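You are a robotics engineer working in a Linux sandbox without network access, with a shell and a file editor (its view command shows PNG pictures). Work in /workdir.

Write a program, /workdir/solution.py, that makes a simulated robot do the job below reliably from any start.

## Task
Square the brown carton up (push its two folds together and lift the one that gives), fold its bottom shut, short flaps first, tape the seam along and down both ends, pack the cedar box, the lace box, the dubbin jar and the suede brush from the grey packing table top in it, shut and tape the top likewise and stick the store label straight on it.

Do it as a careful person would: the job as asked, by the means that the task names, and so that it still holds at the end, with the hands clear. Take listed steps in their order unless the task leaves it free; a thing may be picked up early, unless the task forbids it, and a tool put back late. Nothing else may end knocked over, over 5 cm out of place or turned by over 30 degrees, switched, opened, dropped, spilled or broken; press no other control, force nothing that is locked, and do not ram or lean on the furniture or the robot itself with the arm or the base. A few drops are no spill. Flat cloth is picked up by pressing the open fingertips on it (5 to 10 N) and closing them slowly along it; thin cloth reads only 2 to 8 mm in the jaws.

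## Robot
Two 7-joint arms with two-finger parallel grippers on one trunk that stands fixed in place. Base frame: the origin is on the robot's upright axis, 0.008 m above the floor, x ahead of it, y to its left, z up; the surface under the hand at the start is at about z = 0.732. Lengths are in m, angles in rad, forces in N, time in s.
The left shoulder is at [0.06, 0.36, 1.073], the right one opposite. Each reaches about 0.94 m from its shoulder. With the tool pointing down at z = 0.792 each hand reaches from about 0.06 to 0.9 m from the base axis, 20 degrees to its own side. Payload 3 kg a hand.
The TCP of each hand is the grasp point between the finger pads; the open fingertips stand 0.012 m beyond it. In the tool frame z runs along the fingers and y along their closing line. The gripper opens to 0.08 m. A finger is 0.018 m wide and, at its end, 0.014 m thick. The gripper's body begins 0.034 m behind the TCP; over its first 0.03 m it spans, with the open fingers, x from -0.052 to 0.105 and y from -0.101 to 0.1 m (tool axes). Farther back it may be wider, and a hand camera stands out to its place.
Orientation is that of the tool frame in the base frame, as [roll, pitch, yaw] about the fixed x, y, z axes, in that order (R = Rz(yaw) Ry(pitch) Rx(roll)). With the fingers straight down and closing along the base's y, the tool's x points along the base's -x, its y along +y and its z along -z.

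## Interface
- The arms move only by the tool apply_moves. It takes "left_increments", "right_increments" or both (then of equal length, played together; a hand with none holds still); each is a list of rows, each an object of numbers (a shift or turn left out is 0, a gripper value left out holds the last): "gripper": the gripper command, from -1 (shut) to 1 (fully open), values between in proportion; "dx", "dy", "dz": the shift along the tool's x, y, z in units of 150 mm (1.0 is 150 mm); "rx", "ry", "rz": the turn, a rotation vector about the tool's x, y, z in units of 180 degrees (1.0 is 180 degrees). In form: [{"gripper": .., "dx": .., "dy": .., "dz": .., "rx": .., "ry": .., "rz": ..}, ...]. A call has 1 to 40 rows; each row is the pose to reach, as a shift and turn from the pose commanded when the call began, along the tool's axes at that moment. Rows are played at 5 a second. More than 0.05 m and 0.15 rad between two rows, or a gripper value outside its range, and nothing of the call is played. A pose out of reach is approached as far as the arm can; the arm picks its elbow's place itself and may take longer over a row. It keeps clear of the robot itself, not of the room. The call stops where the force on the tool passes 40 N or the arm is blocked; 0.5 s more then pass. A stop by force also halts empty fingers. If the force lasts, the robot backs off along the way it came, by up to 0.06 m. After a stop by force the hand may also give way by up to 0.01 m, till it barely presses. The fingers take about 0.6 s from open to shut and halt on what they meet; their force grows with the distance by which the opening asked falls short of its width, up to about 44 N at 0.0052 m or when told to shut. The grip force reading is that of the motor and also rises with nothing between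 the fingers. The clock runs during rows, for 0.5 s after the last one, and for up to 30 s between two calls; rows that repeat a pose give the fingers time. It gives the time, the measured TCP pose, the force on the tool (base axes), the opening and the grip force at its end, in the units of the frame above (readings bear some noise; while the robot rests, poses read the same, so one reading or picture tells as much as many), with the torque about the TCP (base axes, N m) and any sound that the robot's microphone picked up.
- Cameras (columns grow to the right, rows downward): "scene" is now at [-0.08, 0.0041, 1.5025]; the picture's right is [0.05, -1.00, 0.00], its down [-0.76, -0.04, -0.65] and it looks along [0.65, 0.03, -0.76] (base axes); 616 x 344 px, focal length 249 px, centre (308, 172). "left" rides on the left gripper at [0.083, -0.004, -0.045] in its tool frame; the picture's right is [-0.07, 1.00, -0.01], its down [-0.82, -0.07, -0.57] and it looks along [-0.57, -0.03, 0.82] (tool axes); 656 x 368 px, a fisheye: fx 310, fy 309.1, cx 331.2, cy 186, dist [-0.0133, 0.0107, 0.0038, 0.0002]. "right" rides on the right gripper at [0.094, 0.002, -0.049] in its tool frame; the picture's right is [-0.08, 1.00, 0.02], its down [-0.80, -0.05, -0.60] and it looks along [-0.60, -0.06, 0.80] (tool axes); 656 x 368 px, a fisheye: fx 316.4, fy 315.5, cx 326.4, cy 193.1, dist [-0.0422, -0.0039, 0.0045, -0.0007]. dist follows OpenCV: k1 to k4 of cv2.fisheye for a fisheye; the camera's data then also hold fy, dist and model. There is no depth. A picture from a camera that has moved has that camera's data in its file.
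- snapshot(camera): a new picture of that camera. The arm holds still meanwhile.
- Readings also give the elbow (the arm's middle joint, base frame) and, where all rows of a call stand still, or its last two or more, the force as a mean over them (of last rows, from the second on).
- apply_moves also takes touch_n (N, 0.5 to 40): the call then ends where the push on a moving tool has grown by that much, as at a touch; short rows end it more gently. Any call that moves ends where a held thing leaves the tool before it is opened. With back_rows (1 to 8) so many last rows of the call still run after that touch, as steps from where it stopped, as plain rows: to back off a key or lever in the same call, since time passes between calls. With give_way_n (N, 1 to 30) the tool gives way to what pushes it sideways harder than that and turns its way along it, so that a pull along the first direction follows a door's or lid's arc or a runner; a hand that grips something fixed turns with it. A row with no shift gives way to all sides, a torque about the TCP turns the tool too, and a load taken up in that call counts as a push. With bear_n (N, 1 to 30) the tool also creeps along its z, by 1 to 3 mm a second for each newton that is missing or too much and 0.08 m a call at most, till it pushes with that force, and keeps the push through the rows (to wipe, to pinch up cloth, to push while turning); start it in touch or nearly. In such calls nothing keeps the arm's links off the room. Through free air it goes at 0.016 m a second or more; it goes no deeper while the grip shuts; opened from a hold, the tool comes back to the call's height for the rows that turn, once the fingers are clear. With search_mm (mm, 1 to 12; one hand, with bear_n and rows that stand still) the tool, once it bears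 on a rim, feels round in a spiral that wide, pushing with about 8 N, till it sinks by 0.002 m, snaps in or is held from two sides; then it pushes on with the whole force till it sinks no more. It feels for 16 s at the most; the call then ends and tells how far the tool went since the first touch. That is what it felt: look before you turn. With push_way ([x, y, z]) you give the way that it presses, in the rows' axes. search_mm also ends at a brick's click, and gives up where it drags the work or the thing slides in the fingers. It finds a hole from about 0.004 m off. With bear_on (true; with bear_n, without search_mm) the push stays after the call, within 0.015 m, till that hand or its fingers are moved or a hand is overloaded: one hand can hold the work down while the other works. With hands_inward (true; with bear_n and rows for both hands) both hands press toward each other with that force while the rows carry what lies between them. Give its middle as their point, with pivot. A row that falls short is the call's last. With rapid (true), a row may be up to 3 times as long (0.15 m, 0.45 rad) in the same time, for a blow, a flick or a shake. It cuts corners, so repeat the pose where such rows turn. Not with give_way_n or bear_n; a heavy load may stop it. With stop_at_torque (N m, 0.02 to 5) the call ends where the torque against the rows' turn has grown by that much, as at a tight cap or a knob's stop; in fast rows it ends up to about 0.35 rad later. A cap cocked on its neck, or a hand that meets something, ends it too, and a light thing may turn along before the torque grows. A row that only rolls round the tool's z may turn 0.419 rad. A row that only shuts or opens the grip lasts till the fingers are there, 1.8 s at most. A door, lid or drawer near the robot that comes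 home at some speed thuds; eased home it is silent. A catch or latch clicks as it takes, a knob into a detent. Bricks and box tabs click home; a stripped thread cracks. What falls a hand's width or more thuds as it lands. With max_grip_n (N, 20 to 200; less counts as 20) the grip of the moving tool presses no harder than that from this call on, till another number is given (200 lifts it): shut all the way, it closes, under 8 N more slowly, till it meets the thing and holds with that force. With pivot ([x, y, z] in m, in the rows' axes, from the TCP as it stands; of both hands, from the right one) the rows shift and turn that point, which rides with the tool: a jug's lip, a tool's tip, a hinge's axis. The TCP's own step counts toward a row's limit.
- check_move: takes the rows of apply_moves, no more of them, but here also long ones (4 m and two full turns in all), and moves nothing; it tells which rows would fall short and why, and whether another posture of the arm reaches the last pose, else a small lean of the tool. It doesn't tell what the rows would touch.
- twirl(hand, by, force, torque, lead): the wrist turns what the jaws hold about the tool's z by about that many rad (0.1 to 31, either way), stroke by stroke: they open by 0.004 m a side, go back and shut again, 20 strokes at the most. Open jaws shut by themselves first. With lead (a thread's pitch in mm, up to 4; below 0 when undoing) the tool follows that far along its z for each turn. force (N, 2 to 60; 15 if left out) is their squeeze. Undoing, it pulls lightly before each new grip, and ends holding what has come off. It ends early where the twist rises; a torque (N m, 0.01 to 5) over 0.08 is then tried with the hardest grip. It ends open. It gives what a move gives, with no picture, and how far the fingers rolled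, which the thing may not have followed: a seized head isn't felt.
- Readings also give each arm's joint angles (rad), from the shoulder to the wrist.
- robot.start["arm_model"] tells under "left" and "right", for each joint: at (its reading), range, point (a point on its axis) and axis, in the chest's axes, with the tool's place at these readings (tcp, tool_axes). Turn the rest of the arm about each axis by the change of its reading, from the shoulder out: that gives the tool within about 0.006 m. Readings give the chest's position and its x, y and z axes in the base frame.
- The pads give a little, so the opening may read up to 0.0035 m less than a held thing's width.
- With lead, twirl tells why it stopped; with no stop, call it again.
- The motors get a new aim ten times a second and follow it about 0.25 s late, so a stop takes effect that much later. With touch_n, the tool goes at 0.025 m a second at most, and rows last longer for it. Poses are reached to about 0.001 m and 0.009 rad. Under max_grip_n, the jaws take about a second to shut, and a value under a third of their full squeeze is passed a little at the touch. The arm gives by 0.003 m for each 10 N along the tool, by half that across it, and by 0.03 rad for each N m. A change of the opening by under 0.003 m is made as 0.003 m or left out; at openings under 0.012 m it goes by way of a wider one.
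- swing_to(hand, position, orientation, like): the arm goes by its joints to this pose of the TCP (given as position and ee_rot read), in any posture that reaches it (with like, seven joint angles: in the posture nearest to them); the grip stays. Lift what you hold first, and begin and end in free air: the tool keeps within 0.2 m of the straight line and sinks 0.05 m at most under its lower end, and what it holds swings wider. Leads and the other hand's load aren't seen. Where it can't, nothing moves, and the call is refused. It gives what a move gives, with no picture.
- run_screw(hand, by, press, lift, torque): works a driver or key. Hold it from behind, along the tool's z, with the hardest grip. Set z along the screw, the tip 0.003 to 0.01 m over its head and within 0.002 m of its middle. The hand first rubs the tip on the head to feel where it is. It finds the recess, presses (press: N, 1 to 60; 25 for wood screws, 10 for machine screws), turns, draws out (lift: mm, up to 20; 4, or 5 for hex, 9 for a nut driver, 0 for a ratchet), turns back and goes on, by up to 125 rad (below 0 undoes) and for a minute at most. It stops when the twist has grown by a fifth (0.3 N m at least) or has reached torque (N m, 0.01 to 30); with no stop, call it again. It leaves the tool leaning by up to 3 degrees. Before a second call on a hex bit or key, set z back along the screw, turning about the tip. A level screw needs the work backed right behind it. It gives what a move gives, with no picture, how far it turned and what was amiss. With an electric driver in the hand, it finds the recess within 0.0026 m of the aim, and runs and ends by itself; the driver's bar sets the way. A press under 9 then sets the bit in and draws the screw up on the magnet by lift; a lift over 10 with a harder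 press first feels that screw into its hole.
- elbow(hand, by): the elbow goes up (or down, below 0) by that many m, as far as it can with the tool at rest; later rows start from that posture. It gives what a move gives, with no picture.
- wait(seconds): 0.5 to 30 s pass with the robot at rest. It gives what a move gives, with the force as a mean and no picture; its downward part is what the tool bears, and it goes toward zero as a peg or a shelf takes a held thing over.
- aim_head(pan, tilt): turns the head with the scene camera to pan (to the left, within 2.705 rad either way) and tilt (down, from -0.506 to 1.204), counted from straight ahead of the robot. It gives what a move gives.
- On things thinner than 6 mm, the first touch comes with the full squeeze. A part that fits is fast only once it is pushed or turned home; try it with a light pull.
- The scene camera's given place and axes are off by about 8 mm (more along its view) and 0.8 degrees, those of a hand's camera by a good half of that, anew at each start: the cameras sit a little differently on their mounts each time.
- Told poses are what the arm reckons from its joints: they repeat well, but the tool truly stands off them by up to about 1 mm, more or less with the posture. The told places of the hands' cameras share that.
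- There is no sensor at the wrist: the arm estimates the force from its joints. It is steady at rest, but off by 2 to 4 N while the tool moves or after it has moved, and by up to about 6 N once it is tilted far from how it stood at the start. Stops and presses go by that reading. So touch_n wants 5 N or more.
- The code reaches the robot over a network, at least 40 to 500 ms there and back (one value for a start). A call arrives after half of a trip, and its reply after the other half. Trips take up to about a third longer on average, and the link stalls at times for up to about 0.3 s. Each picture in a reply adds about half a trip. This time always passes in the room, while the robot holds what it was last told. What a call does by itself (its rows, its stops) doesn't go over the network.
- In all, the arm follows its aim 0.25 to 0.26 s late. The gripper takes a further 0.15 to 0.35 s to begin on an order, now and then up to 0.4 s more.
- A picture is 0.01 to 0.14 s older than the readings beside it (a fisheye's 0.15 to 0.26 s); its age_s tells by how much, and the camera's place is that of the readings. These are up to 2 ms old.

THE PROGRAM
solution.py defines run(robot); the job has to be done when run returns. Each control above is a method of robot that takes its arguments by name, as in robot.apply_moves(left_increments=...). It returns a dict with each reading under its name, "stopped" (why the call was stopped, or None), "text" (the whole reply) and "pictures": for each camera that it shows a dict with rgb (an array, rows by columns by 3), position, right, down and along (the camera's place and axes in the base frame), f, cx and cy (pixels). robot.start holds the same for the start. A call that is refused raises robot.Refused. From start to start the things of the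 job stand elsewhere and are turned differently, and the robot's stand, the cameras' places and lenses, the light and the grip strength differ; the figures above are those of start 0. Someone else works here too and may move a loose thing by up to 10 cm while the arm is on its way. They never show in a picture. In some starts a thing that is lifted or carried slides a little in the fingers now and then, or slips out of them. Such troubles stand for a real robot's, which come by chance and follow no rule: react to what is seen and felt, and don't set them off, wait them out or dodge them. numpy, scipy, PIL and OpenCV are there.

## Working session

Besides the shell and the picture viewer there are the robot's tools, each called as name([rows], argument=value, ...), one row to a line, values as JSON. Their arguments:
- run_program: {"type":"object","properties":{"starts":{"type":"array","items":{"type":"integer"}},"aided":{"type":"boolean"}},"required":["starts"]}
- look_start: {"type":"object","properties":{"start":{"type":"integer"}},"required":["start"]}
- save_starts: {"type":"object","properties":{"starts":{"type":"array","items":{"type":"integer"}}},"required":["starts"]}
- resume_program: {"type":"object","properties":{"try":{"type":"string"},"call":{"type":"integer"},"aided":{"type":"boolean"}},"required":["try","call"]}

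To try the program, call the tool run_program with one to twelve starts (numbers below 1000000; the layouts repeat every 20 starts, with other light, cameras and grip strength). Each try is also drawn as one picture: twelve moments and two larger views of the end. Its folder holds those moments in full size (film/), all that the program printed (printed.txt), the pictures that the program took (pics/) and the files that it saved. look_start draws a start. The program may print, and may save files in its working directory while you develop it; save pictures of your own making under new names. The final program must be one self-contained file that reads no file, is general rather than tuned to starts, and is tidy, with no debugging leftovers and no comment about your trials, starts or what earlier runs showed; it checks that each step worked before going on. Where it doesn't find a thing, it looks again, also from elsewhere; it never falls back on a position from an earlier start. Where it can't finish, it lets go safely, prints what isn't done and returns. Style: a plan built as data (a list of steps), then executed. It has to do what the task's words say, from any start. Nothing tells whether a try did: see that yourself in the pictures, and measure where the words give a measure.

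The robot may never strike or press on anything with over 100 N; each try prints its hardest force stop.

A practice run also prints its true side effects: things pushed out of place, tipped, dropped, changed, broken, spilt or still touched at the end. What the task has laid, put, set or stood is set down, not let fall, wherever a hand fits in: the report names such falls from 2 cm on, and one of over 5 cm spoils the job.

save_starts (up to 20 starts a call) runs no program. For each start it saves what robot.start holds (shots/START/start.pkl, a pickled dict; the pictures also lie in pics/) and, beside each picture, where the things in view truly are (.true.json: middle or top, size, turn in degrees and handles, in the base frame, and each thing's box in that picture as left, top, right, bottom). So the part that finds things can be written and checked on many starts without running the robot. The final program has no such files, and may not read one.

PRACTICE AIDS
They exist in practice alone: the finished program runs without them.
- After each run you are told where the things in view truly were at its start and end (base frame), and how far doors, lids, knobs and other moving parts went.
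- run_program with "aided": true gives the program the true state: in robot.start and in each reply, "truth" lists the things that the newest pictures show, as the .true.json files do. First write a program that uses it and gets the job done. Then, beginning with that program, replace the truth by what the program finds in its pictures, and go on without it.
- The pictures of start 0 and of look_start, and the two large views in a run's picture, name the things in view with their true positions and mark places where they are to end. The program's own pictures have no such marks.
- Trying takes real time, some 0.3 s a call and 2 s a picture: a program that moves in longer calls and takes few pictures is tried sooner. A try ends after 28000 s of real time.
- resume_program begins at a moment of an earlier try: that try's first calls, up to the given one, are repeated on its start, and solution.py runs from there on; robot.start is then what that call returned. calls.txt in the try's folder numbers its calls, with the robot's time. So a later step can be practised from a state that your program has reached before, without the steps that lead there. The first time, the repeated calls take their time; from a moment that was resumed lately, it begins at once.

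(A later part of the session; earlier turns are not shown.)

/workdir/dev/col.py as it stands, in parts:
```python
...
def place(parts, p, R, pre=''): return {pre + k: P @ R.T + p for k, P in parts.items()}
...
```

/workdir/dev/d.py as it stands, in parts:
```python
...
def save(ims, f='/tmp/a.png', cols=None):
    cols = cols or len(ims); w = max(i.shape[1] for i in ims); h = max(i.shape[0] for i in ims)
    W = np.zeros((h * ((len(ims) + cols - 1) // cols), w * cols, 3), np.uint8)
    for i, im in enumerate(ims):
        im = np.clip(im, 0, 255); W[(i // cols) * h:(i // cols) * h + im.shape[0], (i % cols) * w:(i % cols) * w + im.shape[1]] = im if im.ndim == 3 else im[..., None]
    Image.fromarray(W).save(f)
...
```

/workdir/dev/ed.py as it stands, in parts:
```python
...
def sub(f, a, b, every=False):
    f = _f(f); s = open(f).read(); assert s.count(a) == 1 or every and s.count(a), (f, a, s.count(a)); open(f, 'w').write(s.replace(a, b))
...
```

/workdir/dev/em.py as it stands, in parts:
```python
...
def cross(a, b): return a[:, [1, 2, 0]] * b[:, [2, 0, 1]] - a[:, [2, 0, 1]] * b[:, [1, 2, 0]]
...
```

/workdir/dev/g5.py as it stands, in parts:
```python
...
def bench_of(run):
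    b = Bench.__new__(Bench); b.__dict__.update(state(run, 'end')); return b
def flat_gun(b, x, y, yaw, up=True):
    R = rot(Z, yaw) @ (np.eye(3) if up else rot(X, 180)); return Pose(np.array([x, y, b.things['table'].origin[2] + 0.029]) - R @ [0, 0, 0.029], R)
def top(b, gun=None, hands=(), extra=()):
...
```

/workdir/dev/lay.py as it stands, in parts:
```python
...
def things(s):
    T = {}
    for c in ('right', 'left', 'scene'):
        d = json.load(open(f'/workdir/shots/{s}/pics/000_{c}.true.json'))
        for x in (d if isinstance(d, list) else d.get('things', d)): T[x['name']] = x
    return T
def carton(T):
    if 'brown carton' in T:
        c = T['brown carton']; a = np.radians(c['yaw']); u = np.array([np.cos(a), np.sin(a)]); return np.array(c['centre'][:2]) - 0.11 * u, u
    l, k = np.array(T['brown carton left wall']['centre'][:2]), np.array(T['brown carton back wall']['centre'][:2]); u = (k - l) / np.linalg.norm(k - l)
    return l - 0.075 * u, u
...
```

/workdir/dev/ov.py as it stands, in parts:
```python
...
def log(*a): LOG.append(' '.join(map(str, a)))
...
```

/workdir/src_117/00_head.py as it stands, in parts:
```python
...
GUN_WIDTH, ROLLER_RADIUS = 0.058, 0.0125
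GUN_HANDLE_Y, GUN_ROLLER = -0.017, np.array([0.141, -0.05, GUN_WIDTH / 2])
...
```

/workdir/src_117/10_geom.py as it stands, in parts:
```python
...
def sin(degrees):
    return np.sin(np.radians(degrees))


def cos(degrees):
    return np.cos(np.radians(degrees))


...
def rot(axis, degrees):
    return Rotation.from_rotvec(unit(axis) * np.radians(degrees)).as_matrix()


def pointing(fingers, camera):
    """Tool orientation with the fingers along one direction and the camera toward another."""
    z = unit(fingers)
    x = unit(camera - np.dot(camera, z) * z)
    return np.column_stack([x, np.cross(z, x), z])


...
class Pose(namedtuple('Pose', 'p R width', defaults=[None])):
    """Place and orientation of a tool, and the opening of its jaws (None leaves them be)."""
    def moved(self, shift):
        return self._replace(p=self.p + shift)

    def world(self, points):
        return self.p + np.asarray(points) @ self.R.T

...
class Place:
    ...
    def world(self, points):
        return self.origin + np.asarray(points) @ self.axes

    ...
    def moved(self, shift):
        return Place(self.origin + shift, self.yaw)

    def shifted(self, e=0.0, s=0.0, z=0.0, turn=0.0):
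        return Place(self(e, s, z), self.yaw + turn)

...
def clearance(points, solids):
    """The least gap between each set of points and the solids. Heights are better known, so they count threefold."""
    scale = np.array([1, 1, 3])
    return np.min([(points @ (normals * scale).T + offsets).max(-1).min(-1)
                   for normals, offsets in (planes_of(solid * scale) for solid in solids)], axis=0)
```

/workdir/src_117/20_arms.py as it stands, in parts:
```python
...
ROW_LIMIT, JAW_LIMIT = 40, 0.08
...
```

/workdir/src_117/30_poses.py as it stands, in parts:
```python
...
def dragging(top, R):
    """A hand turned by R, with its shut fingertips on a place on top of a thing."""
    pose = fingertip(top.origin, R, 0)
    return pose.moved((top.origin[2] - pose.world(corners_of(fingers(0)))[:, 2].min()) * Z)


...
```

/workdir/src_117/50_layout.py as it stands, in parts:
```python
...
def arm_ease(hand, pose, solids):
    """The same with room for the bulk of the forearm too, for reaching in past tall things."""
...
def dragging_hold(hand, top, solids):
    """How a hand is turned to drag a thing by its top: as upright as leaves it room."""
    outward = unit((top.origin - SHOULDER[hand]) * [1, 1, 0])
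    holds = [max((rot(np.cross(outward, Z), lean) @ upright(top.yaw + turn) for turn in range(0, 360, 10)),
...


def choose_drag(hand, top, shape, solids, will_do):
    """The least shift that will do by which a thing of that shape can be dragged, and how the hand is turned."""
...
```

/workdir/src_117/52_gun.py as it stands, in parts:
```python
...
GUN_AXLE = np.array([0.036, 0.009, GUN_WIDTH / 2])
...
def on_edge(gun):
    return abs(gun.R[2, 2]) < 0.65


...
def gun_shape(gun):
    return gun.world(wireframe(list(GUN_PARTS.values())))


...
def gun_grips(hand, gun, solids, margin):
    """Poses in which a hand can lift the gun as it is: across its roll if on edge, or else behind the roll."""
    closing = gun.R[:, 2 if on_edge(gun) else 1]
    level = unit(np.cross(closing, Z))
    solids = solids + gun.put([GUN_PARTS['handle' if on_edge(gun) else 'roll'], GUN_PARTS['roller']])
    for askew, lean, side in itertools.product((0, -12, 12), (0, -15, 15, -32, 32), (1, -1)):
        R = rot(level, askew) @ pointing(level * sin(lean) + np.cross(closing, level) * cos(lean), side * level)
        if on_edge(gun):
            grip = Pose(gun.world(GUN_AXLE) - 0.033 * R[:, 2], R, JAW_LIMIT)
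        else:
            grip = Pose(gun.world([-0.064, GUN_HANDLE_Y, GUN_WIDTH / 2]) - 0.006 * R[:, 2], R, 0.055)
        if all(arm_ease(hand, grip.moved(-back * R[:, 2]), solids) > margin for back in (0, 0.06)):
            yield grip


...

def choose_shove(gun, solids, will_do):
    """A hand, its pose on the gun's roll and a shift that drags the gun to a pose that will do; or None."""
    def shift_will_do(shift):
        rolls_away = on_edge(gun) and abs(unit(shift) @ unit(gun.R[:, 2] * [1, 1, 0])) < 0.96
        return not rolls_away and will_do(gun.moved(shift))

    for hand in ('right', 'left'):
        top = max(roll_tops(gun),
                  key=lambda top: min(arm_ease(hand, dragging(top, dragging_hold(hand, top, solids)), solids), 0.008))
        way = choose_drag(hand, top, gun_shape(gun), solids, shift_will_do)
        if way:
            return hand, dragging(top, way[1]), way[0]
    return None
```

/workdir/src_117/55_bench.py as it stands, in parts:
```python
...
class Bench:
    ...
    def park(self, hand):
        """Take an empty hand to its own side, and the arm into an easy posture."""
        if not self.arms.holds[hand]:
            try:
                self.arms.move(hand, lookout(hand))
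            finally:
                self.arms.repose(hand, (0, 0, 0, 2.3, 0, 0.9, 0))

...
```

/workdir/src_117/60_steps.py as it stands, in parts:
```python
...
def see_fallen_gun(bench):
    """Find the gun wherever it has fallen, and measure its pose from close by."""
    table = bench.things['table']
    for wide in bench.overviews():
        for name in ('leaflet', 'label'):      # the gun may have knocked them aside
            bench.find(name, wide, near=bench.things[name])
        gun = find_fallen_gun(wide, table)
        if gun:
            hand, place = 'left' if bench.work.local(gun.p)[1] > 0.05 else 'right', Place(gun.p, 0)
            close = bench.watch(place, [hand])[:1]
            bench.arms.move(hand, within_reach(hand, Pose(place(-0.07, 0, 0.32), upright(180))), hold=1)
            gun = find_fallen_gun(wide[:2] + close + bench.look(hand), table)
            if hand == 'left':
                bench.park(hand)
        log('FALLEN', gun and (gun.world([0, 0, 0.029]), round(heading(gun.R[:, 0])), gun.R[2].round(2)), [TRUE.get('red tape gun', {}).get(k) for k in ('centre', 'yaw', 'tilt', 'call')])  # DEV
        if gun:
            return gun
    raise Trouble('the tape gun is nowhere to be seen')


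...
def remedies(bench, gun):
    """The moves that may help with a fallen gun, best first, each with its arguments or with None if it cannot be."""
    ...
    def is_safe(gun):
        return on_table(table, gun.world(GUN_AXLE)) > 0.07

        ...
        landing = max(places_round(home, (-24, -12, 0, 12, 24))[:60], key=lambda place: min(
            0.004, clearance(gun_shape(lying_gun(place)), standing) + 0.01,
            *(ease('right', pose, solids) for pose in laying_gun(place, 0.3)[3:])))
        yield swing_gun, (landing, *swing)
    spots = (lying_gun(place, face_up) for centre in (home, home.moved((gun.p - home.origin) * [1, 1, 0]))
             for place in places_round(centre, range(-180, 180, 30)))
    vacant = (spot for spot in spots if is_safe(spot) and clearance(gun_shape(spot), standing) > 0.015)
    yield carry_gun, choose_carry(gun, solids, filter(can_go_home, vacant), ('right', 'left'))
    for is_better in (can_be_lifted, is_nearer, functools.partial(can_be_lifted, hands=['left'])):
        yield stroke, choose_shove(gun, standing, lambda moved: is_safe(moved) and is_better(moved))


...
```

```bash
cd /workdir && for s in 111 155 152 153 159; do echo "=== $s"; grep -E '^(DROP|FALLEN|REMEDY|FAIL|REAL)' runs/117_start$s/log.txt | sed 's/array//g; s/np.float64//g' | cut -c1-130; done; cat runs/117_start159/printed.txt
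```

```text
=== 111
DROP 2 0.2
FALLEN (([0.828, 0.014, 0.773]), -92, ([ 0.09,  0.02, -1.  ])) [[0.826, 0.016, 0.772], -92.0, 175, 168]
REMEDY stroke ('right', ([-0.049, -0.011,  0.   ]))
FALLEN (([0.785, 0.01 , 0.773]), -93, ([ 0.08,  0.01, -1.  ])) [[0.782, 0.011, 0.772], -93.0, 176, 186]
REMEDY stroke ('right', ([-0.049, -0.01 ,  0.   ]))
FALLEN (([0.737, 0.   , 0.772]), -93, ([ 0.04, -0.01, -1.  ])) [[0.734, 0.003, 0.773], -93.0, 180, 203]
REMEDY stroke ('right', ([-0.045, -0.022,  0.   ]))
FALLEN (([ 0.694, -0.014,  0.773]), -95, ([ 0.07, -0.02, -1.  ])) [[0.693, -0.016, 0.772], -93.0, 176, 220]
FAIL Trouble('the hands have no room at the fallen tape gun') [2546, 2062, 66]
FALLEN (([ 0.695, -0.015,  0.773]), -94, ([ 0.07, -0.03, -1.  ])) [[0.693, -0.016, 0.772], -93.0, 176, 242]
FAIL Trouble('the hands have no room at the fallen tape gun') [2546, 2062, 66]
FALLEN (([ 0.695, -0.015,  0.773]), -94, ([ 0.06, -0.03, -1.  ])) [[0.693, -0.016, 0.772], -93.0, 176, 262]
FAIL Trouble('the hands have no room at the fallen tape gun') [2546, 2062, 66]
=== 155
REAL SLIP stopped in row 1 (right hand): the force on the tool passed its limit at 40 N (the readings are from after the stop); th
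FALLEN (([ 0.524, -0.262,  0.77 ]), 7, ([-0.01, -0.01,  1.  ])) [[0.525, -0.262, 0.77], 5.0, 0, 176]
DROP 0 0.66
FALLEN (([ 0.613, -0.284,  0.796]), -175, ([ 0.39, -0.92,  0.  ])) [[0.62, -0.284, 0.79], -174.0, 90, 223]
REMEDY carry_gun ('right', (0.28))
FALLEN (([ 0.513, -0.27 ,  0.77 ]), 16, ([ 0.  , -0.05,  1.  ])) [[0.514, -0.27, 0.77], 15.0, 0, 250]
DROP 1 0.25
FALLEN (([ 0.684, -0.053,  0.769]), -165, ([ 0., -0.,  1.])) [[0.684, -0.054, 0.77], -165.0, 0, 297]
REMEDY carry_gun ('right', (0.22))
FALLEN (([ 0.526, -0.268,  0.77 ]), 9, ([-0.01, -0.01,  1.  ])) [[0.527, -0.269, 0.77], 7.0, 0, 324]
DROP 2 0.84
FALLEN (([0.798, 0.086, 0.77 ]), 170, ([0.01, 0.  , 1.  ])) [[0.8, 0.084, 0.77], 168.0, 0, 371]
FAIL Trouble('the hands have no room at the fallen tape gun') [2546, 2062, 66]
FALLEN (([0.799, 0.085, 0.769]), 170, ([0., 0., 1.])) [[0.8, 0.084, 0.77], 168.0, 0, 393]
FAIL Trouble('the hands have no room at the fallen tape gun') [2546, 2062, 66]
FALLEN (([0.798, 0.086, 0.77 ]), 170, ([0.01, 0.  , 1.  ])) [[0.8, 0.084, 0.77], 168.0, 0, 415]
FAIL Trouble('the hands have no room at the fallen tape gun') [2546, 2062, 66]
=== 152
DROP 2 0.06
FALLEN (([ 0.849, -0.046,  0.771]), -157, ([ 0., -0.,  1.])) [[0.849, -0.045, 0.771], -157.0, 0, 150]
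REMEDY stroke ('right', ([-0.066, -0.088,  0.   ]))
FALLEN (([ 0.785, -0.133,  0.771]), -155, ([0., 0., 1.])) [[0.786, -0.133, 0.771], -157.0, 0, 168]
REMEDY carry_gun ('right', (0.28))
FALLEN (([ 0.776, -0.237,  0.772]), 33, ([-0.01, -0.01,  1.  ])) [[0.778, -0.236, 0.771], 32.0, 0, 194]
DROP 3 0.46
FALLEN (([ 0.648, -0.13 ,  0.77 ]), -156, ([ 0.06,  0.03, -1.  ])) [[0.647, -0.13, 0.769], -157.0, 176, 241]
REMEDY swing_gun (1, 0)
FALLEN (([ 0.788, -0.23 ,  0.771]), 33, ([-0.  , -0.01,  1.  ])) [[0.789, -0.229, 0.771], 31.0, 0, 266]
DROP 0 0.89
FALLEN (([ 0.751, -0.494,  0.77 ]), -176, ([ 0.08,  0.  , -1.  ])) [[0.755, -0.491, 0.769], -175.0, 176, 311]
REMEDY carry_gun ('right', (0.16))
FAIL Slipped('the right hand is empty') [2546, 2064, 1988, 372, 357, 420]
FALLEN (([ 0.769, -0.521,  0.77 ]), 178, ([ 0.08,  0.02, -1.  ])) [[0.774, -0.519, 0.769], 178.0, 175, 340]
REMEDY carry_gun ('right', (0.19))
FALLEN (([ 0.778, -0.233,  0.769]), 2, ([ 0.,  0., -1.])) [[0.777, -0.236, 0.771], 2.0, 180, 367]
REMEDY swing_gun (1, 0)
FALLEN (([ 0.788, -0.229,  0.772]), 32, ([-0.01, -0.01,  1.  ])) [[0.79, -0.228, 0.771], 31.0, 0, 392]
REAL SLIP the right hand is empty
FALLEN (([ 0.842, -0.071,  0.792]), -164, ([ 0.37, -0.93,  0.01])) [[0.849, -0.071, 0.791], -167.0, 90, 435]
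REMEDY carry_gun ('right', (0.19))
FAIL Trouble('the fingers do not get hold of the tape gun') [2546, 2064, 1986, 1972, 66]
FALLEN (([ 0.877, -0.091,  0.792]), -173, ([ 0.37, -0.93, -0.  ])) [[0.879, -0.093, 0.791], -174.0, 90, 462]
REMEDY carry_gun ('right', (0.19))
FAIL Trouble('the fingers do not get hold of the tape gun') [2546, 2064, 1986, 1972, 66]
FALLEN (([ 0.873, -0.081,  0.792]), -172, ([ 0.36, -0.93, -0.  ])) [[0.875, -0.084, 0.791], -174.0, 90, 489]
REMEDY carry_gun ('right', (0.19))
FAIL Trouble('the fingers do not get hold of the tape gun') [2546, 2064, 1986, 1972, 66]
=== 153
DROP 3 0.78
FALLEN (([ 0.525, -0.243,  0.776]), -172, ([ 0.11, -0.07, -0.99])) [[0.53, -0.237, 0.772], -174.0, 176, 187]
REMEDY carry_gun ('right', (0.19))
FALLEN (([ 0.505, -0.199,  0.773]), 10, ([ 0.09,  0.01, -1.  ])) [[0.504, -0.2, 0.772], 10.0, 175, 215]
REMEDY swing_gun (1, 0)
FALLEN (([ 0.52 , -0.213,  0.774]), 15, ([-0.01, -0.02,  1.  ])) [[0.521, -0.212, 0.774], 14.0, 0, 241]
DROP 0 0.22
FALLEN (([ 0.63 , -0.154,  0.773]), -162, ([0., 0., 1.])) [[0.63, -0.152, 0.774], -163.0, 0, 289]
REMEDY carry_gun ('right', (0.19))
FALLEN (([ 0.513, -0.215,  0.775]), 15, ([-0.02, -0.03,  1.  ])) [[0.514, -0.214, 0.774], 14.0, 0, 316]
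DROP 1 0.37
FALLEN (([0.734, 0.   , 0.773]), -163, ([0., 0., 1.])) [[0.734, 0.0, 0.774], -164.0, 0, 370]
REMEDY carry_gun ('right', (0.28))
FALLEN (([ 0.515, -0.22 ,  0.774]), 17, ([-0.02, -0.02,  1.  ])) [[0.516, -0.218, 0.774], 16.0, 0, 397]
DROP 2 0.31
FALLEN (([ 0.736, -0.008,  0.796]), -167, ([ 0.36, -0.93, -0.07])) [[0.737, -0.006, 0.794], -167.0, 90, 444]
REMEDY carry_gun ('right', (0.28))
FAIL Trouble('the fingers do not get hold of the tape gun') [2546, 2064, 1986, 1972, 66]
FALLEN (([0.732, 0.011, 0.796]), -172, ([ 0.38, -0.93, -0.  ])) [[0.737, 0.011, 0.794], -174.0, 90, 473]
REMEDY carry_gun ('right', (0.19))
FAIL Trouble('the fingers do not get hold of the tape gun') [2546, 2064, 1986, 1972, 66]
FALLEN (([ 0.743, -0.018,  0.795]), -170, ([ 0.37, -0.93, -0.05])) [[0.743, -0.017, 0.794], -170.0, 90, 502]
REMEDY carry_gun ('right', (0.31))
FALLEN (([ 0.513, -0.229,  0.774]), 25, ([-0.01, -0.03,  1.  ])) [[0.513, -0.228, 0.774], 25.0, 0, 530]
=== 159
DROP 3 0.18
FALLEN (([ 0.416, -0.127,  0.761]), -114, ([0.02, 0.  , 1.  ])) [[0.418, -0.126, 0.76], -117.0, 0, 198]
REMEDY carry_gun ('right', (0.28))
FAIL Slipped('the right hand is empty') [2546, 2064, 1988, 372, 357, 420]
FALLEN (([ 0.409, -0.121,  0.76 ]), -112, ([0.01, 0.  , 1.  ])) [[0.411, -0.119, 0.76], -114.0, 0, 226]
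REMEDY carry_gun ('right', (0.28))
FALLEN (([ 0.469, -0.357,  0.761]), -12, ([-0.01, -0.02,  1.  ])) [[0.471, -0.356, 0.76], -14.0, 0, 253]
DROP 0 0.21
FALLEN (([ 0.509, -0.406,  0.782]), -174, ([ 0.37, -0.93, -0.01])) [[0.512, -0.409, 0.78], -175.0, 90, 307]
REMEDY carry_gun ('right', (0.28))
FALLEN (([ 0.464, -0.362,  0.76 ]), -10, ([-0., -0.,  1.])) [[0.465, -0.362, 0.76], -12.0, 0, 335]
DROP 1 0.56
FALLEN (([ 0.55 , -0.161,  0.819]), 169, ([-0.76, -0.64, -0.  ])) [[0.551, -0.164, 0.818], 169.0, 90, 381]
REMEDY carry_gun ('right', (0.22))
FALLEN (([ 0.492, -0.387,  0.76 ]), -1, ([-0., -0.,  1.])) [[0.494, -0.386, 0.76], -2.0, 0, 407]
REMEDY carry_gun ('right', (0.25))
FALLEN (([ 0.474, -0.361,  0.76 ]), -15, ([-0., -0.,  1.])) [[0.474, -0.36, 0.76], -17.0, 0, 434]
REAL SLIP the right hand is empty
FALLEN (([ 0.69 , -0.352,  0.759]), -149, ([ 0.08,  0.03, -1.  ])) [[0.692, -0.349, 0.758], -150.0, 176, 477]
REMEDY carry_gun ('right', (0.28))
FALLEN (([ 0.47 , -0.35 ,  0.759]), -42, ([ 0.07, -0.01, -1.  ])) [[0.47, -0.353, 0.758], -43.0, 176, 503]
REMEDY swing_gun (1, 0)
FALLEN (([ 0.484, -0.361,  0.76 ]), -23, ([-0., -0.,  1.])) [[0.485, -0.361, 0.76], -26.0, 0, 528]
0 the right hand is empty
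drop 0 mode 3 recovered in 168
drop 1 mode 0 recovered in 107
drop 2 mode 1 recovered in 179
drop 3 mode 2 recovered in 194
The carton is packed, taped and labelled.
```

```bash
cd /workdir && for s in 152 153; do echo "=== $s"; grep -B4 '^FAIL Trouble' runs/117_start$s/log.txt | sed 's/array//g; s/np.float64//g' | cut -c1-170; done; cat dev/g5.py | head -60; cat dev/g7.py
```

```text
=== 152
REMEDY carry_gun ('right', (0.19))
  #436 t1123 L1970 l [0.38 0.47 1.15] F[ 0  2 -1] w80.0 r* [ 0.79  -0.104  0.881] F[ 1  0 -2] w79.8 
  #437 t1124 L1971 l [0.38 0.47 1.15] F[ 1  3 -1] w80.0 r* [ 0.792 -0.102  0.877] F[2 1 0] w79.8 stopped in row 4 (right hand): the force on the tool changed by as much a
  #438 t1126 L1972 l [0.38 0.47 1.15] F[ 1  3 -1] w80.0 r* [ 0.791 -0.103  0.877] F[0 1 2] w0.0 
FAIL Trouble('the fingers do not get hold of the tape gun') [2546, 2064, 1986, 1972, 66]
--
REMEDY carry_gun ('right', (0.19))
  #463 t1189 L1970 l [0.38 0.47 1.15] F[-1  2 -1] w80.0 r* [ 0.82  -0.116  0.88 ] F[ 1  1 -1] w79.5 
  #464 t1190 L1971 l [0.38 0.47 1.15] F[-1  2  0] w80.0 r* [ 0.823 -0.114  0.874] F[ 3 -1 -1] w79.8 stopped in row 4 (right hand): the force on the tool changed by as muc
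  #465 t1192 L1972 l [0.38 0.47 1.15] F[-1  2  0] w80.0 r* [ 0.821 -0.114  0.873] F[0 0 0] w0.0 
FAIL Trouble('the fingers do not get hold of the tape gun') [2546, 2064, 1986, 1972, 66]
--
REMEDY carry_gun ('right', (0.19))
  #490 t1256 L1970 l [0.38 0.47 1.15] F[-2  3  0] w80.0 r* [ 0.817 -0.107  0.88 ] F[ 0  0 -1] w79.8 
  #491 t1257 L1971 l [0.38 0.47 1.15] F[-1  3  0] w80.0 r* [ 0.82  -0.104  0.874] F[1 1 1] w79.8 stopped in row 4 (right hand): the force on the tool changed by as much a
  #492 t1260 L1972 l [0.38 0.47 1.15] F[-1  3  0] w80.0 r* [ 0.819 -0.105  0.873] F[0 2 0] w0.0 
FAIL Trouble('the fingers do not get hold of the tape gun') [2546, 2064, 1986, 1972, 66]
=== 153
  #445 t1028 L1970 l [0.38 0.47 1.15] F[-2  0  0] w79.9 r* [ 0.698 -0.029  1.118] F[ 1  2 -1] w79.6 
  #446 t1031 L1970 l [0.38 0.47 1.15] F[-1  1  0] w79.9 r* [ 0.705 -0.039  0.885] F[ 1  2 -1] w79.6 
  #447 t1033 L1971 l [0.38 0.47 1.15] F[-1  1  0] w79.9 r* [ 0.704 -0.032  0.861] F[2 2 1] w79.6 stopped in row 8 (right hand): the force on the tool changed by as much a
  #448 t1035 L1972 l [0.38 0.47 1.15] F[ 0  1 -1] w79.9 r* [ 0.703 -0.032  0.861] F[0 2 0] w0.0 
FAIL Trouble('the fingers do not get hold of the tape gun') [2546, 2064, 1986, 1972, 66]
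--
  #474 t1100 L1970 l [0.38 0.47 1.15] F[0 0 0] w79.9 r* [ 0.693 -0.007  1.117] F[0 0 0] w79.6 
  #475 t1103 L1970 l [0.38 0.47 1.15] F[-1  0  0] w79.9 r* [ 0.698 -0.012  0.887] F[1 1 0] w79.6 
  #476 t1105 L1971 l [0.38 0.47 1.15] F[0 1 1] w79.9 r* [ 0.698 -0.008  0.867] F[1 2 2] w79.6 stopped in row 7 (right hand): the force on the tool changed by as much as w
  #477 t1107 L1972 l [0.38 0.47 1.15] F[0 1 1] w79.9 r* [ 0.699 -0.008  0.874] F[ 0  1 12] w0.0 
FAIL Trouble('the fingers do not get hold of the tape gun') [2546, 2064, 1986, 1972, 66]
exec(open('/workdir/dev/d.py').read())
def bench_of(run):
    b = Bench.__new__(Bench); b.__dict__.update(state(run, 'end')); return b
def flat_gun(b, x, y, yaw, up=True):
    R = rot(Z, yaw) @ (np.eye(3) if up else rot(X, 180)); return Pose(np.array([x, y, b.things['table'].origin[2] + 0.029]) - R @ [0, 0, 0.029], R)
def top(b, gun=None, hands=(), extra=()):
    im = np.full((400, 440, 3), 255, np.uint8); px = lambda P: np.int32(np.c_[220 - (P[:, 1] - b.work.origin[1] + 0.12) * 480, 330 - (P[:, 0] - b.work.origin[0] + 0.1) * 480])
    def poly(solids, col):
        for s in solids: cv2.polylines(im, [cv2.convexHull(px(np.reshape(s, (-1, 3))))], True, col, 1, cv2.LINE_AA)
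    poly(b.solids_round('tape gun'), (90, 90, 90)); poly([b.things['table'].world(block(0.7, TABLE_WIDTH, 0.01, 0.35))], (0, 0, 0))
    if b.gun_place: poly(b.gun_place.put(list(GUN_PARTS.values())), (255, 190, 190))
    if gun: poly(gun.put(list(GUN_PARTS.values())), (255, 0, 0))
    for h in hands: poly([h.world(hand_points(h.width))], (0, 0, 255))
    poly(extra, (0, 160, 0))
    return im
if __name__ == '__main__':
    ims = []
    for s, g in ((160, (0.769, -0.11, 124)), (161, (0.766, -0.053, 145)), (153, (0.726, -0.028, 128)), (111, (0.787, -0.041, -98)), (159, (0.693, -0.017, -164)), (152, (0.914, -0.024, 164))):
        b = bench_of(f'116_start{s}'); ims.append(top(b, flat_gun(b, *g)))
    save(ims, cols=3)
exec(open('/workdir/dev/g5.py').read().split("if __name__")[0])
import re, time
_put = putting_gun; LAST = []
def putting_gun(gun, grip, lying): LAST.append(lying); return _put(gun, grip, lying)
ims = []
for d in sorted(glob.glob(f'/workdir/runs/{sys.argv[1]}*')):
    b = bench_of(os.path.basename(d)); b.gun_place = b.gun_place or b.things['tape gun']; fresh = False
    for l in open(d + '/log.txt'):
        fresh |= l.startswith(('DROP', 'REAL', 'FAIL Slip'))
        if fresh and l.startswith('FALLEN ('):
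            fresh = False; p, h, r = eval(l[7:l.index(') [[') + 1], {'array': np.array})
            R = rot(Z, h) @ rot(Y, -np.degrees(np.arcsin(r[0]))) @ rot(X, np.degrees(np.arctan2(r[1], r[2]))); gun = first = Pose(p - 0.029 * R[:, 2], R); seq = []; t = time.time()
            for k in range(7):
                if gun.R[2, 2] > cos(12) and Place(gun.p, heading(gun.R[:, 0])).near(b.gun_place, 0.03, 15): break
                move, a = next((r for r in remedies(b, gun) if r[1]), (None, None))
                if move is carry_gun: gun = LAST[-1]; seq.append(f'carry {a[0][0]}{a[3]:.2f}')
                elif move is swing_gun: gun = lying_gun(a[0]); seq.append('swing')
                elif move is stroke: gun = gun.moved(a[2]); seq.append(f'shove {a[0][0]}{np.linalg.norm(a[2]):.2f}')
                else: seq.append('STUCK'); ims.append(top(b, gun, extra=first.put(list(GUN_PARTS.values())))); break
            print(d[-3:], p, h, r[2], seq, round(time.time() - t), flush=True)
if ims: save(ims, cols=3)
```

```bash
cd /workdir && sed -n 1,15p src/50_layout.py; sed -n 28,135p src/50_layout.py; ls runs/117_start159 | head; cat dev/d.py | head -60
```

```text
# ---------------------------------------------------------------- making room

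SHOULDER = {hand: np.array([0.06, 0.36 * SIDE[hand], 1.073]) for hand in HANDS}
ARM_FOLDED, ARM_STRETCHED = 0.22, 0.712      # from the shoulder to the wrist
CROSSWISE = -90                               # turn of the lying and of the newly stood carton from the work place


def slack(hand, points, directions):
    """How much an arm has to spare, folding or stretching, with its TCP at the points, pointing those ways."""
    arm = points - 0.207 * directions - SHOULDER[hand]
    axial = (arm * directions).sum(-1)
    length = np.hypot(axial, np.sqrt((arm ** 2).sum(-1) - axial ** 2) - 0.088)
    return np.min(np.minimum(length - ARM_FOLDED, ARM_STRETCHED - length))


               for hand, path in poses.items())


def ease(hand, pose, solids):
    """The least margin that a pose leaves: to the solids, to the arm's reach and to the stops of the wrist."""
    twist = np.degrees(tip_and_twist(hand, pose.R)[2])
    from_middle = abs(twist - heading(pose.p - SHOULDER[hand]) - 180 + 45 * SIDE[hand])
    from_stop = min(160 - from_middle, abs(wrap(twist - WRIST_STOP[hand])))
    return min(clearance(pose.world(hand_points(pose.width)), solids),
               slack(hand, pose.p, pose.R[:, 2]), from_stop / 1000)


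def arm_ease(hand, pose, solids):
    """The same with room for the bulk of the forearm too, for reaching in past tall things."""
    back, z = SHOULDER[hand] - pose.p, pose.R[:, 2]
    wrist = pose.p - 0.207 * z + 0.088 * unit(back - (back @ z) * z)
    ball = np.vstack([ring(0.11 * cos(dip), -0.11 * sin(dip), count=12) for dip in (0, 30, 60, 80)])
    forearm = np.vstack([wrist + ball, wrist + ball + 0.12 * unit(SHOULDER[hand] + 0.2 * Z - wrist)])
    return min(ease(hand, pose, solids), clearance(forearm, solids))


def underside(*clouds):
    """Of many points, the lowest over each small square of the table."""
    points = np.vstack(clouds)
    points = points[np.argsort(points[:, 2])]
    return points[np.unique(np.rint(points[:, :2] / 0.015), axis=0, return_index=True)[1]]


def swept(poses):
    return [pose.world(hand_points(pose.width or 0)) for path in poses.values() for pose in path]


def on_table(table, points):
    """How far points lie inside the table's front and side edges."""
    local = table.local(points)
    return np.minimum(local[..., 0], TABLE_WIDTH / 2 - np.abs(local[..., 1]))


def lack(margin, wanted):
    return (np.maximum(wanted - np.asarray(margin), 0) / 0.01) ** 2


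def lying_place(work):
    """Where the squared carton is laid down, far enough out for the right hand to get in front of it."""
    return work.shifted(0.02, turn=CROSSWISE)


def squaring_needs():
    """The poses that squaring up takes, and the room, about the flat carton."""
    pairs = [prising(ORIGIN, 2, -0.02), prising(ORIGIN, 2, 0.012), prising(ORIGIN, 45, 0),
             *(overbending(ORIGIN, *stage) for stage in OVERBENDING[::2])]
    poses = dict(zip(HANDS, zip(*pairs)))
    return poses, underside(patch(FLAT_LENGTH, TUBE_LENGTH, 0, count=(13, 9)), *swept(poses))


@functools.lru_cache(None)
def working_needs():
    """The poses that all later steps take, and the room, about the work place."""
    rim, tube = ORIGIN.shifted(z=RIM_UPRIGHT), lying_place(ORIGIN)
    pairs = [clamping(ORIGIN, angle, below, squeeze, 0)
             for below, angles in ((0.025, range(0, 91, 15)), (0.088, range(90, 181, 15)))
             for angle in angles for squeeze in (0, -0.015)]
    pairs += [overbending(tube.shifted(0.035), *EASING[-1]), overbending(tube.shifted(0.015), *EASING[-1]),
              spreading(rim, 105)]
    pairs += [tuple(on_long_flap(rim, hand, -80) for hand in HANDS)]
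    pairs += [on_top_short_flaps(rim, angle, 0.02) for angle in (0, 119)]
    guns = [taping(ORIGIN.shifted(z=height + BOARD), *stage) for height in (RIM_ON_FLAPS, RIM_UPRIGHT)
            for stage in ((0.14, -0.055, 88), (0.14, 0.03, 88), (0.1, 0.155, 88),
                          (-0.135, 0.012, 40), (-0.138, -0.05, 18))]
    left, right = zip(*pairs)
    poses = {'left': left, 'right': [*right, *guns, upending(tube, 0.14, 0, 0), upending(tube, 0.14, 90, 0.02)]}
    gun = wireframe(KINDS['tape gun'].solids)
    cartons = [wireframe(Carton(tube, 'lying', 66).solids),
               wireframe(Carton(ORIGIN, 'upright', 90, (-105, 0, -105, 0)).solids),
               *(ring(radius, 0, count=32) for radius in np.arange(0.01, 0.17, 0.03))]
    return poses, underside(*swept(poses), *(gun_in_hand(pose, GUN_SEAT, gun) for pose in guns), *cartons)


def sliding_path(start, goal, count=7):
    """The flat carton on its way; it gets clear of its neighbours before most of the turn."""
    return [start.toward(goal, min(1.5 * share, 1), share ** 1.5) for share in np.linspace(0, 1, count)]


def sliding_hold(path):
    """Where on the flat carton (e, s, turn) the fingertips can best follow it along that path."""
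    middle = path[0].toward(path[-1], 0.5)
    turn = heading(middle.origin) / 2 - middle.yaw

    def merit(hold):
        tips = np.abs([pose.p[:2] for pose in sliding(ORIGIN, hold, 0)])
        on_sheet = np.min([FLAT_LENGTH / 2 - 0.022, TUBE_LENGTH / 2 - 0.022] - tips)
        reach = min(slack(hand, pose.p, -Z) for place in path for hand, pose in zip(HANDS, sliding(place, hold, 0.05)))
        return 10 * min(on_sheet, 0) + min(reach, 0.03) - 0.05 * np.hypot(*hold[:2])

    return max(itertools.product(np.arange(-0.1, 0.11, 0.02), np.arange(-0.1, 0.11, 0.02), [turn]), key=merit)


def solids_of(things, names):
    return [solid for name in names for solid in things[name].put(KINDS[name].solids)]


def in_the_way(things, name, room):
    return clearance(room, solids_of(things, [name])) < 0.015


def cheapest(places, first_costs, further_cost):
    """The place of the least whole cost; the further cost is worked out only where it can matter."""
    best, least = None, np.inf
calls.txt
film
film.png
log.txt
pics
printed.txt
rec.pkl
solution.py
states.pkl
"""offline access to src + recordings"""
import glob, pickle, sys, os, shutil
from PIL import Image
exec(''.join(open(f).read() for f in sorted(glob.glob('/workdir/src/[0-7]*.py'))))
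np.set_printoptions(precision=4, suppress=True, linewidth=200)
def keep():
    for f in glob.glob('/workdir/runs/*/rec.pkl'):
        shutil.move(f, '/workdir/data/' + f.split('/')[-2] + '.pkl')
def recs(name):
    keep(); R = pickle.load(open(sorted(glob.glob(f'/workdir/data/{name}*.pkl'))[0], 'rb'))
    for r in R:
        if 'pic' in r: r['pic']['rgb'] = cv2.imdecode(r['pic']['rgb'], 1)
    return R
def save(ims, f='/tmp/a.png', cols=None):
    cols = cols or len(ims); w = max(i.shape[1] for i in ims); h = max(i.shape[0] for i in ims)
    W = np.zeros((h * ((len(ims) + cols - 1) // cols), w * cols, 3), np.uint8)
    for i, im in enumerate(ims):
        im = np.clip(im, 0, 255); W[(i // cols) * h:(i // cols) * h + im.shape[0], (i % cols) * w:(i % cols) * w + im.shape[1]] = im if im.ndim == 3 else im[..., None]
    Image.fromarray(W).save(f)
import json
def shot(k):
    S = pickle.load(open(f'/workdir/shots/{k}/start.pkl', 'rb')); T = {}
    for c in ('right', 'left', 'scene'):
        d = json.load(open(f'/workdir/shots/{k}/pics/000_{c}.true.json'))
        for x in (d if isinstance(d, list) else d.get('things', d)): T[x['name']] = x
    return [dict(tag='park', cam=c, pic=S['pictures'][c], truth=T, tool=None if c == 'scene' else (np.array(S[c + '_position']), Rotation.from_euler('xyz', S[c + '_ee_rot']).as_matrix(), 0.08)) for c in ('left', 'right', 'scene')]
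def views(R):
    E = {c: Camera(np.array([.003, .005]) * (1 + (c == 'scene'))) for c in ('left', 'right', 'scene')}
    V = [View(E[r['cam']], r['pic'], r['tool'] and Pose(*r['tool'])) for r in R]
    for v, r in zip(V, R): v.name = r['cam']; v.raw = r['pic']['rgb'].astype(np.float32)
    return V
def alltruth(R): return {k: v for r in R for k, v in r['truth'].items()}
def true_flat(T):
    zt = T['red tape gun']['foot_top_z'][0]
    l, k = np.array(T['brown carton left wall']['centre']), np.array(T['brown carton back wall']['centre']); u = unit((k - l) * [1, 1, 0]); c = l + 0.11 * u; c[2] = zt
    return Place(c, heading(u))
def draw(v, solids, screens=(), im=None, sc=2, col=(0,255,255)):
    if im is None: im=cv2.resize(v.raw,None,fx=sc,fy=sc,interpolation=cv2.INTER_CUBIC).clip(0,255).astype(np.uint8)
    a,b,sh=edge_samples(solids,0.006); C=np.vstack([s.reshape(-1,3) for s in solids]); P=C[a]+sh*(C[b]-C[a]); ch,n=outline(v,solids,P,C[b]-C[a])
    for p in (v.pixels(P[ch])+.5)*sc-.5: cv2.circle(im,tuple(int(round(x)) for x in p),1,col,-1)
    return im
def load(k, run='068'):
    R = recs(f'0??_start{k}'); V = views(R); o, yaw, E = pickle.load(open('/workdir/data/cal.pkl', 'rb'))[k]; T = alltruth(R)
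    for v in V[:3]: v.camera.error = E[v.name]
    return R, V, T
def ortho(v, P):
    px = v.pixels(P).astype(np.float32); return cv2.remap(v.raw, px[..., 0], px[..., 1], cv2.INTER_CUBIC).clip(0, 255)
def tplace(x, turn=0): return Place([*x['centre'][:2], x['foot_top_z'][0]], x['yaw'] + turn)
def grid(im, n):
    im = im.copy(); im[::n] = im[::n] * 0.6 + [0, 100, 100]; im[:, ::n] = im[:, ::n] * 0.6 + [0, 100, 100]; return im
def state(run, step):
    src = open('/workdir/dev/ov.py').read(); exec(src[src.index('def dec(x)'):src.index('_init, _run')], globals())
    return dec(pickle.load(open(glob.glob(f'/workdir/runs/{run}*/states.pkl')[0], 'rb'))[step][1])
def vs(run, R):
    S = state(run, 'end'); V = [View(S['cameras'][r['cam']], r['pic'], r['tool'] and Pose(*r['tool'])) for r in R]
    for v, r in zip(V, R): v.name = r['cam']; v.raw = r['pic']['rgb'].astype(np.float32)
    return V
def log(*a): print(*a)
def frecs(folder):
    """records from a run's pics folder"""
```

```bash
cd /workdir && cat > /tmp/e.py <<'EOF'
exec(open('dev/ed.py').read())
sub('60', """            if hand == 'left':
                bench.park(hand)
        log('FALLEN'""", """            bench.park(hand)
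        log('FALLEN'""")
sub('52', """        R = rot(level, askew) @ pointing(level * sin(lean) + np.cross(closing, level) * cos(lean), side * level)
        if on_edge(gun):
            grip = Pose(gun.world(GUN_AXLE) - 0.033 * R[:, 2], R, JAW_LIMIT)
        else:
            grip = Pose(gun.world([-0.064, GUN_HANDLE_Y, GUN_WIDTH / 2]) - 0.006 * R[:, 2], R, 0.055)
""", """        down = level * sin(lean) + np.cross(closing, level) * cos(lean)
        R = rot(level, askew) @ pointing(down, side * level)
        if on_edge(gun):
            grip = Pose(gun.world(GUN_AXLE) - 0.033 * down, R, JAW_LIMIT)
        else:
            grip = Pose(gun.world([-0.064, GUN_HANDLE_Y, GUN_WIDTH / 2]) - 0.006 * down, R, 0.055)
""")
EOF
python3 /tmp/e.py; sed -n '/^def dragging_hold/,/^def choose_parking/p' src/50_layout.py | head -50; grep -n "def dragging" -A4 src/30_poses.py
cat > /tmp/t.py <<'EOF'
exec(open('/workdir/dev/g5.py').read().split("if __name__")[0])
ims=[]
for s,g in ((111,(0.694,-0.014,-94,False)),(155,(0.798,0.086,170,True)),(158,(0.81,0.273,120,True))):
    b=bench_of(f'117_start{s}'); gun=flat_gun(b,*g); ims.append(top(b,gun)); print(s,b.work.origin,b.work.yaw,b.gun_place.origin)
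save(ims,cols=3)
EOF
python3 /tmp/t.py
```

```text
def dragging_hold(hand, top, solids):
    """How a hand is turned to drag a thing by its top: as upright as leaves it room."""
    outward = unit((top.origin - SHOULDER[hand]) * [1, 1, 0])
    holds = [max((rot(np.cross(outward, Z), lean) @ upright(top.yaw + turn) for turn in range(0, 360, 10)),
                 key=lambda R: arm_ease(hand, dragging(top, R), solids)) for lean in (0, 15, -15, 30, -30)]
    return max(holds, key=lambda R: min(arm_ease(hand, dragging(top, R), solids), 0.008))


def choose_drag(hand, top, shape, solids, will_do):
    """The least shift that will do by which a thing of that shape can be dragged, and how the hand is turned."""
    R = dragging_hold(hand, top, solids)
    pose, gap = dragging(top, R), min(clearance(shape, solids) - 0.002, 0.008)
    for length, way in itertools.product(np.arange(0.02, 0.3, 0.01), range(0, 360, 15)):
        path = np.linspace(length * top.shifted(turn=way).e, 0, 5)
        if (all(clearance(shape + shift, solids) >= gap for shift in path)
                and all(arm_ease(hand, pose.moved(shift), solids) > 0 for shift in path) and will_do(path[0])):
            return path[0], R
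    return None


179:def dragging(top, R):
180-    """A hand turned by R, with its shut fingertips on a place on top of a thing."""
181-    pose = fingertip(top.origin, R, 0)
182-    return pose.moved((top.origin[2] - pose.world(corners_of(fingers(0)))[:, 2].min()) * Z)
183-
111 [0.55   0.08   0.7441] 6.0 [ 0.5488 -0.2054  0.7439]
155 [0.55   0.08   0.7402] 3.0 [ 0.5251 -0.2643  0.7399]
158 [0.49  0.21  0.732] 12.0 [0.6239 0.0236 0.7318]
```

View /tmp/a.png

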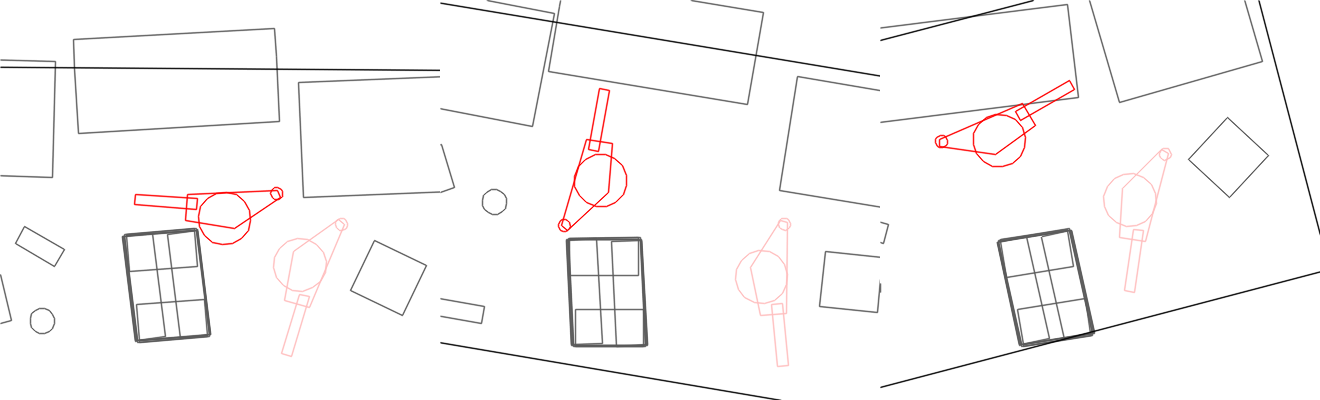

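```bash
cd /workdir && for f in runs/11[3-7]_start*/log.txt; do grep -H -A60 '^REAL SLIP the right' $f | grep -E 'REAL|FALLEN' | sed 's/array//g' | cut -c1-100 | awk '/REAL/{r=1;next} r{print; r=0}'; done; for f in runs/11[3-7]_start*/log.txt; do grep -H -B1 '^REAL SLIP the right' $f | grep '#' | cut -c1-175; done
cat > /tmp/e.py <<'EOF'
exec(open('dev/ed.py').read())
sub('50', '''def choose_drag(hand, top, shape, solids, will_do):
    """The least shift that will do by which a thing of that shape can be dragged, and how the hand is turned."""
    R = dragging_hold(hand, top, solids)
    pose, gap = dragging(top, R), min(clearance(shape, solids) - 0.002, 0.008)
    for length, way in itertools.product(np.arange(0.02, 0.3, 0.01), range(0, 360, 15)):
        path = np.linspace(length * top.shifted(turn=way).e, 0, 5)
        if (all(clearance(shape + shift, solids) >= gap for shift in path)
                and all(arm_ease(hand, pose.moved(shift), solids) > 0 for shift in path) and will_do(path[0])):
            return path[0], R
''', '''def choose_drag(hand, top, shape, solids, will_do, gap=0.008):
    """The least shift that will do by which a thing of that shape can be dragged, and how the hand is turned."""
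    R = dragging_hold(hand, top, solids)
    pose, gap = dragging(top, R), min(clearance(shape, solids) - 0.002, gap)

    def is_clear(shift):
        return clearance(shape + shift, solids) >= gap and arm_ease(hand, pose.moved(shift), solids) > min(0, gap / 4)

    for length, way in itertools.product(np.arange(0.02, 0.3, 0.01), range(0, 360, 15)) if is_clear(0) else ():
        path = np.linspace(length * top.shifted(turn=way).e, 0, 4, endpoint=False)
        if all(map(is_clear, path)) and will_do(path[0]):
            return path[0], R
''')
sub('52', 'def choose_shove(gun, solids, will_do):', 'def choose_shove(gun, solids, will_do, gap):')
sub('52', 'gun_shape(gun), solids, shift_will_do)', 'gun_shape(gun), solids, shift_will_do, gap)')
sub('60', '''    for is_better in (can_be_lifted, is_nearer, functools.partial(can_be_lifted, hands=['left'])):
        yield stroke, choose_shove(gun, standing, lambda moved: is_safe(moved) and is_better(moved))
''', '''    for gap in (0.008, -0.02):      # at need the gun may nudge what stands in its way
        for is_better in (can_be_lifted, functools.partial(can_be_lifted, hands=['left']), is_nearer):
            yield stroke, choose_shove(gun, standing, lambda moved: is_safe(moved) and is_better(moved), gap)
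''')
EOF
python3 /tmp/e.py; grep -n "leaflet" src/45_shapes.py src/40_camera.py; sed -n '/^def clearance/,/^def /p' src/10_geom.py
```

```text
runs/117_start152/log.txt-FALLEN (([ 0.842, -0.071,  0.792]), -164, ([ 0.37, -0.93,  0.01])) [[0.849
runs/117_start154/log.txt-FALLEN (([ 0.708, -0.216,  0.766]), 164, ([-0., -0.,  1.])) [[0.71, -0.216
runs/117_start158/log.txt-FALLEN (([0.617, 0.026, 0.761]), -7, ([-0., -0.,  1.])) [[0.617, 0.028, 0.
runs/117_start159/log.txt-FALLEN (([ 0.69 , -0.352,  0.759]), -149, ([ 0.08,  0.03, -1.  ])) [[0.692
runs/117_start152/log.txt-  #415 t1059 L2536 l [0.522 0.065 0.934] F[-3  2 17] w34.2 r* [ 0.724 -0.107  1.249] F[ 4 -5 -4] w0.0 stopped in row 7 (right hand): the held thing l
runs/117_start154/log.txt-  #183 t348 L2536 l [0.488 0.067 0.929] F[-2  0 17] w34.2 r* [ 0.576 -0.27   1.186] F[ 1  0 -2] w0.0 stopped in row 4 (right hand): the held thing le
runs/117_start158/log.txt-  #231 t472 L1925 l [0.425 0.188 0.924] F[-6  0 18] w34.8 r* [0.579 0.015 0.826] F[ 1  0 -1] w0.0 stopped in row 5 (right hand): the held thing left 
runs/117_start159/log.txt-  #457 t999 L2536 l [0.45  0.075 0.923] F[-2 -1 16] w34.0 r* [ 0.559 -0.274  1.183] F[ 0 -2  0] w0.0 stopped in row 4 (right hand): the held thing le
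src/45_shapes.py:81:def leaflet_marks(up, weight, *lefts):
src/45_shapes.py:95:    'leaflet': Kind(
src/45_shapes.py:96:        [leaflet_marks(0.05, 1, 0.125, 0.1, 0.075, -0.065, -0.1, -0.135),
src/45_shapes.py:97:         leaflet_marks(0.05, -1, 0.18, 0.02, -0.02, -0.18),
src/45_shapes.py:98:         leaflet_marks(0.0, -0.5, 0.1, 0, -0.1), leaflet_marks(0.095, -0.5, 0.15, 0.05, -0.12, -0.15),
src/45_shapes.py:99:         leaflet_marks(0.135, 1, 0.15, 0.05, -0.05), leaflet_marks(0.225, 0.5, 0.15, 0.05, -0.05, -0.15)],
def clearance(points, solids):
    """The least gap between each set of points and the solids. Heights are better known, so they count threefold."""
    scale = np.array([1, 1, 3])
    return np.min([(points @ (normals * scale).T + offsets).max(-1).min(-1)
                   for normals, offsets in (planes_of(solid * scale) for solid in solids)], axis=0)
```

```bash
cd /workdir && (timeout 560 python3 dev/g7.py 117 > /tmp/g7a.txt 2>&1 &) ; timeout 560 python3 dev/g7.py 116 > /tmp/g7b.txt 2>&1; sleep 10; cat /tmp/g7a.txt /tmp/g7b.txt | grep -E "shove|STUCK|Error|carry l" | cut -c1-170; wc -l /tmp/g7?.txt
```

```text
111 [0.828 0.014 0.773] -92 -1.0 ['shove r0.05', 'shove r0.05', 'shove r0.13', 'carry r0.31', 'swing'] 79
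152 [ 0.849 -0.046  0.771] -157 1.0 ['shove r0.09', 'carry r0.25'] 8
155 [0.798 0.086 0.77 ] 170 1.0 ['shove r0.25', 'carry r0.22'] 26
157 [0.8   0.059 0.769] 127 1.0 ['shove r0.07', 'carry r0.28'] 5
111 [0.762 0.118 0.796] -128 -0.0 ['carry l0.22', 'swing', 'swing', 'swing', 'swing', 'swing', 'swing'] 3
152 [0.808 0.01  0.771] -128 1.0 ['shove r0.18', 'carry r0.19', 'carry r0.19'] 9
152 [ 0.766 -0.111  0.771] -118 1.0 ['shove r0.05', 'carry r0.19', 'carry r0.19'] 7
152 [ 0.912 -0.026  0.771] 165 1.0 ['shove r0.15', 'carry r0.31'] 11
153 [ 0.586 -0.064  0.773] -129 1.0 ['shove r0.06', 'carry r0.19'] 6
153 [ 0.631 -0.223  0.774] -177 -1.0 ['shove r0.07', 'carry r0.19', 'swing'] 6
153 [0.734 0.076 0.773] 129 1.0 ['shove r0.05', 'carry r0.37'] 3
158 [0.712 0.086 0.761] -177 1.0 ['shove r0.02', 'carry r0.31'] 3
159 [ 0.712 -0.011  0.76 ] -164 1.0 ['carry l0.31'] 0
161 [ 0.828 -0.002  0.761] -155 1.0 ['shove r0.09', 'carry r0.28'] 7
161 [0.762 0.128 0.761] 145 1.0 ['shove l0.05', 'shove l0.05', 'shove r0.05', 'carry r0.31'] 62
162 [ 0.64  -0.085  0.774] -112 -1.0 ['shove r0.06', 'carry r0.03', 'swing', 'carry r0.03'] 6
  25 /tmp/g7a.txt
  29 /tmp/g7b.txt
  54 total
```

```bash
cd /workdir && cat > /tmp/t.py <<'EOF'
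exec(open('/workdir/dev/g5.py').read().split("if __name__")[0])
b=bench_of('116_start111'); print(b.gun_place.values, b.things['label'].values, b.carton.place.values, b.work.values)
gun=flat_gun(b,0.6,-0.2,30)
for m,a in itertools.islice(remedies(b,gun),2): print(m.__name__, a and (a[0].values if m is swing_gun else a[0]))
EOF
python3 /tmp/t.py; grep -E "^111" /tmp/g7b.txt
```

```text
[  0.5501  -0.206    0.7442 -16.3872] [  0.522   -0.3737   0.745  155.1354] [  0.5422  -0.1166   0.7445 -22.2918] [0.55   0.08   0.7445 6.    ]
carry_gun None
carry_gun None
111 [0.762 0.118 0.796] -128 -0.0 ['carry l0.22', 'swing', 'swing', 'swing', 'swing', 'swing', 'swing'] 3
```

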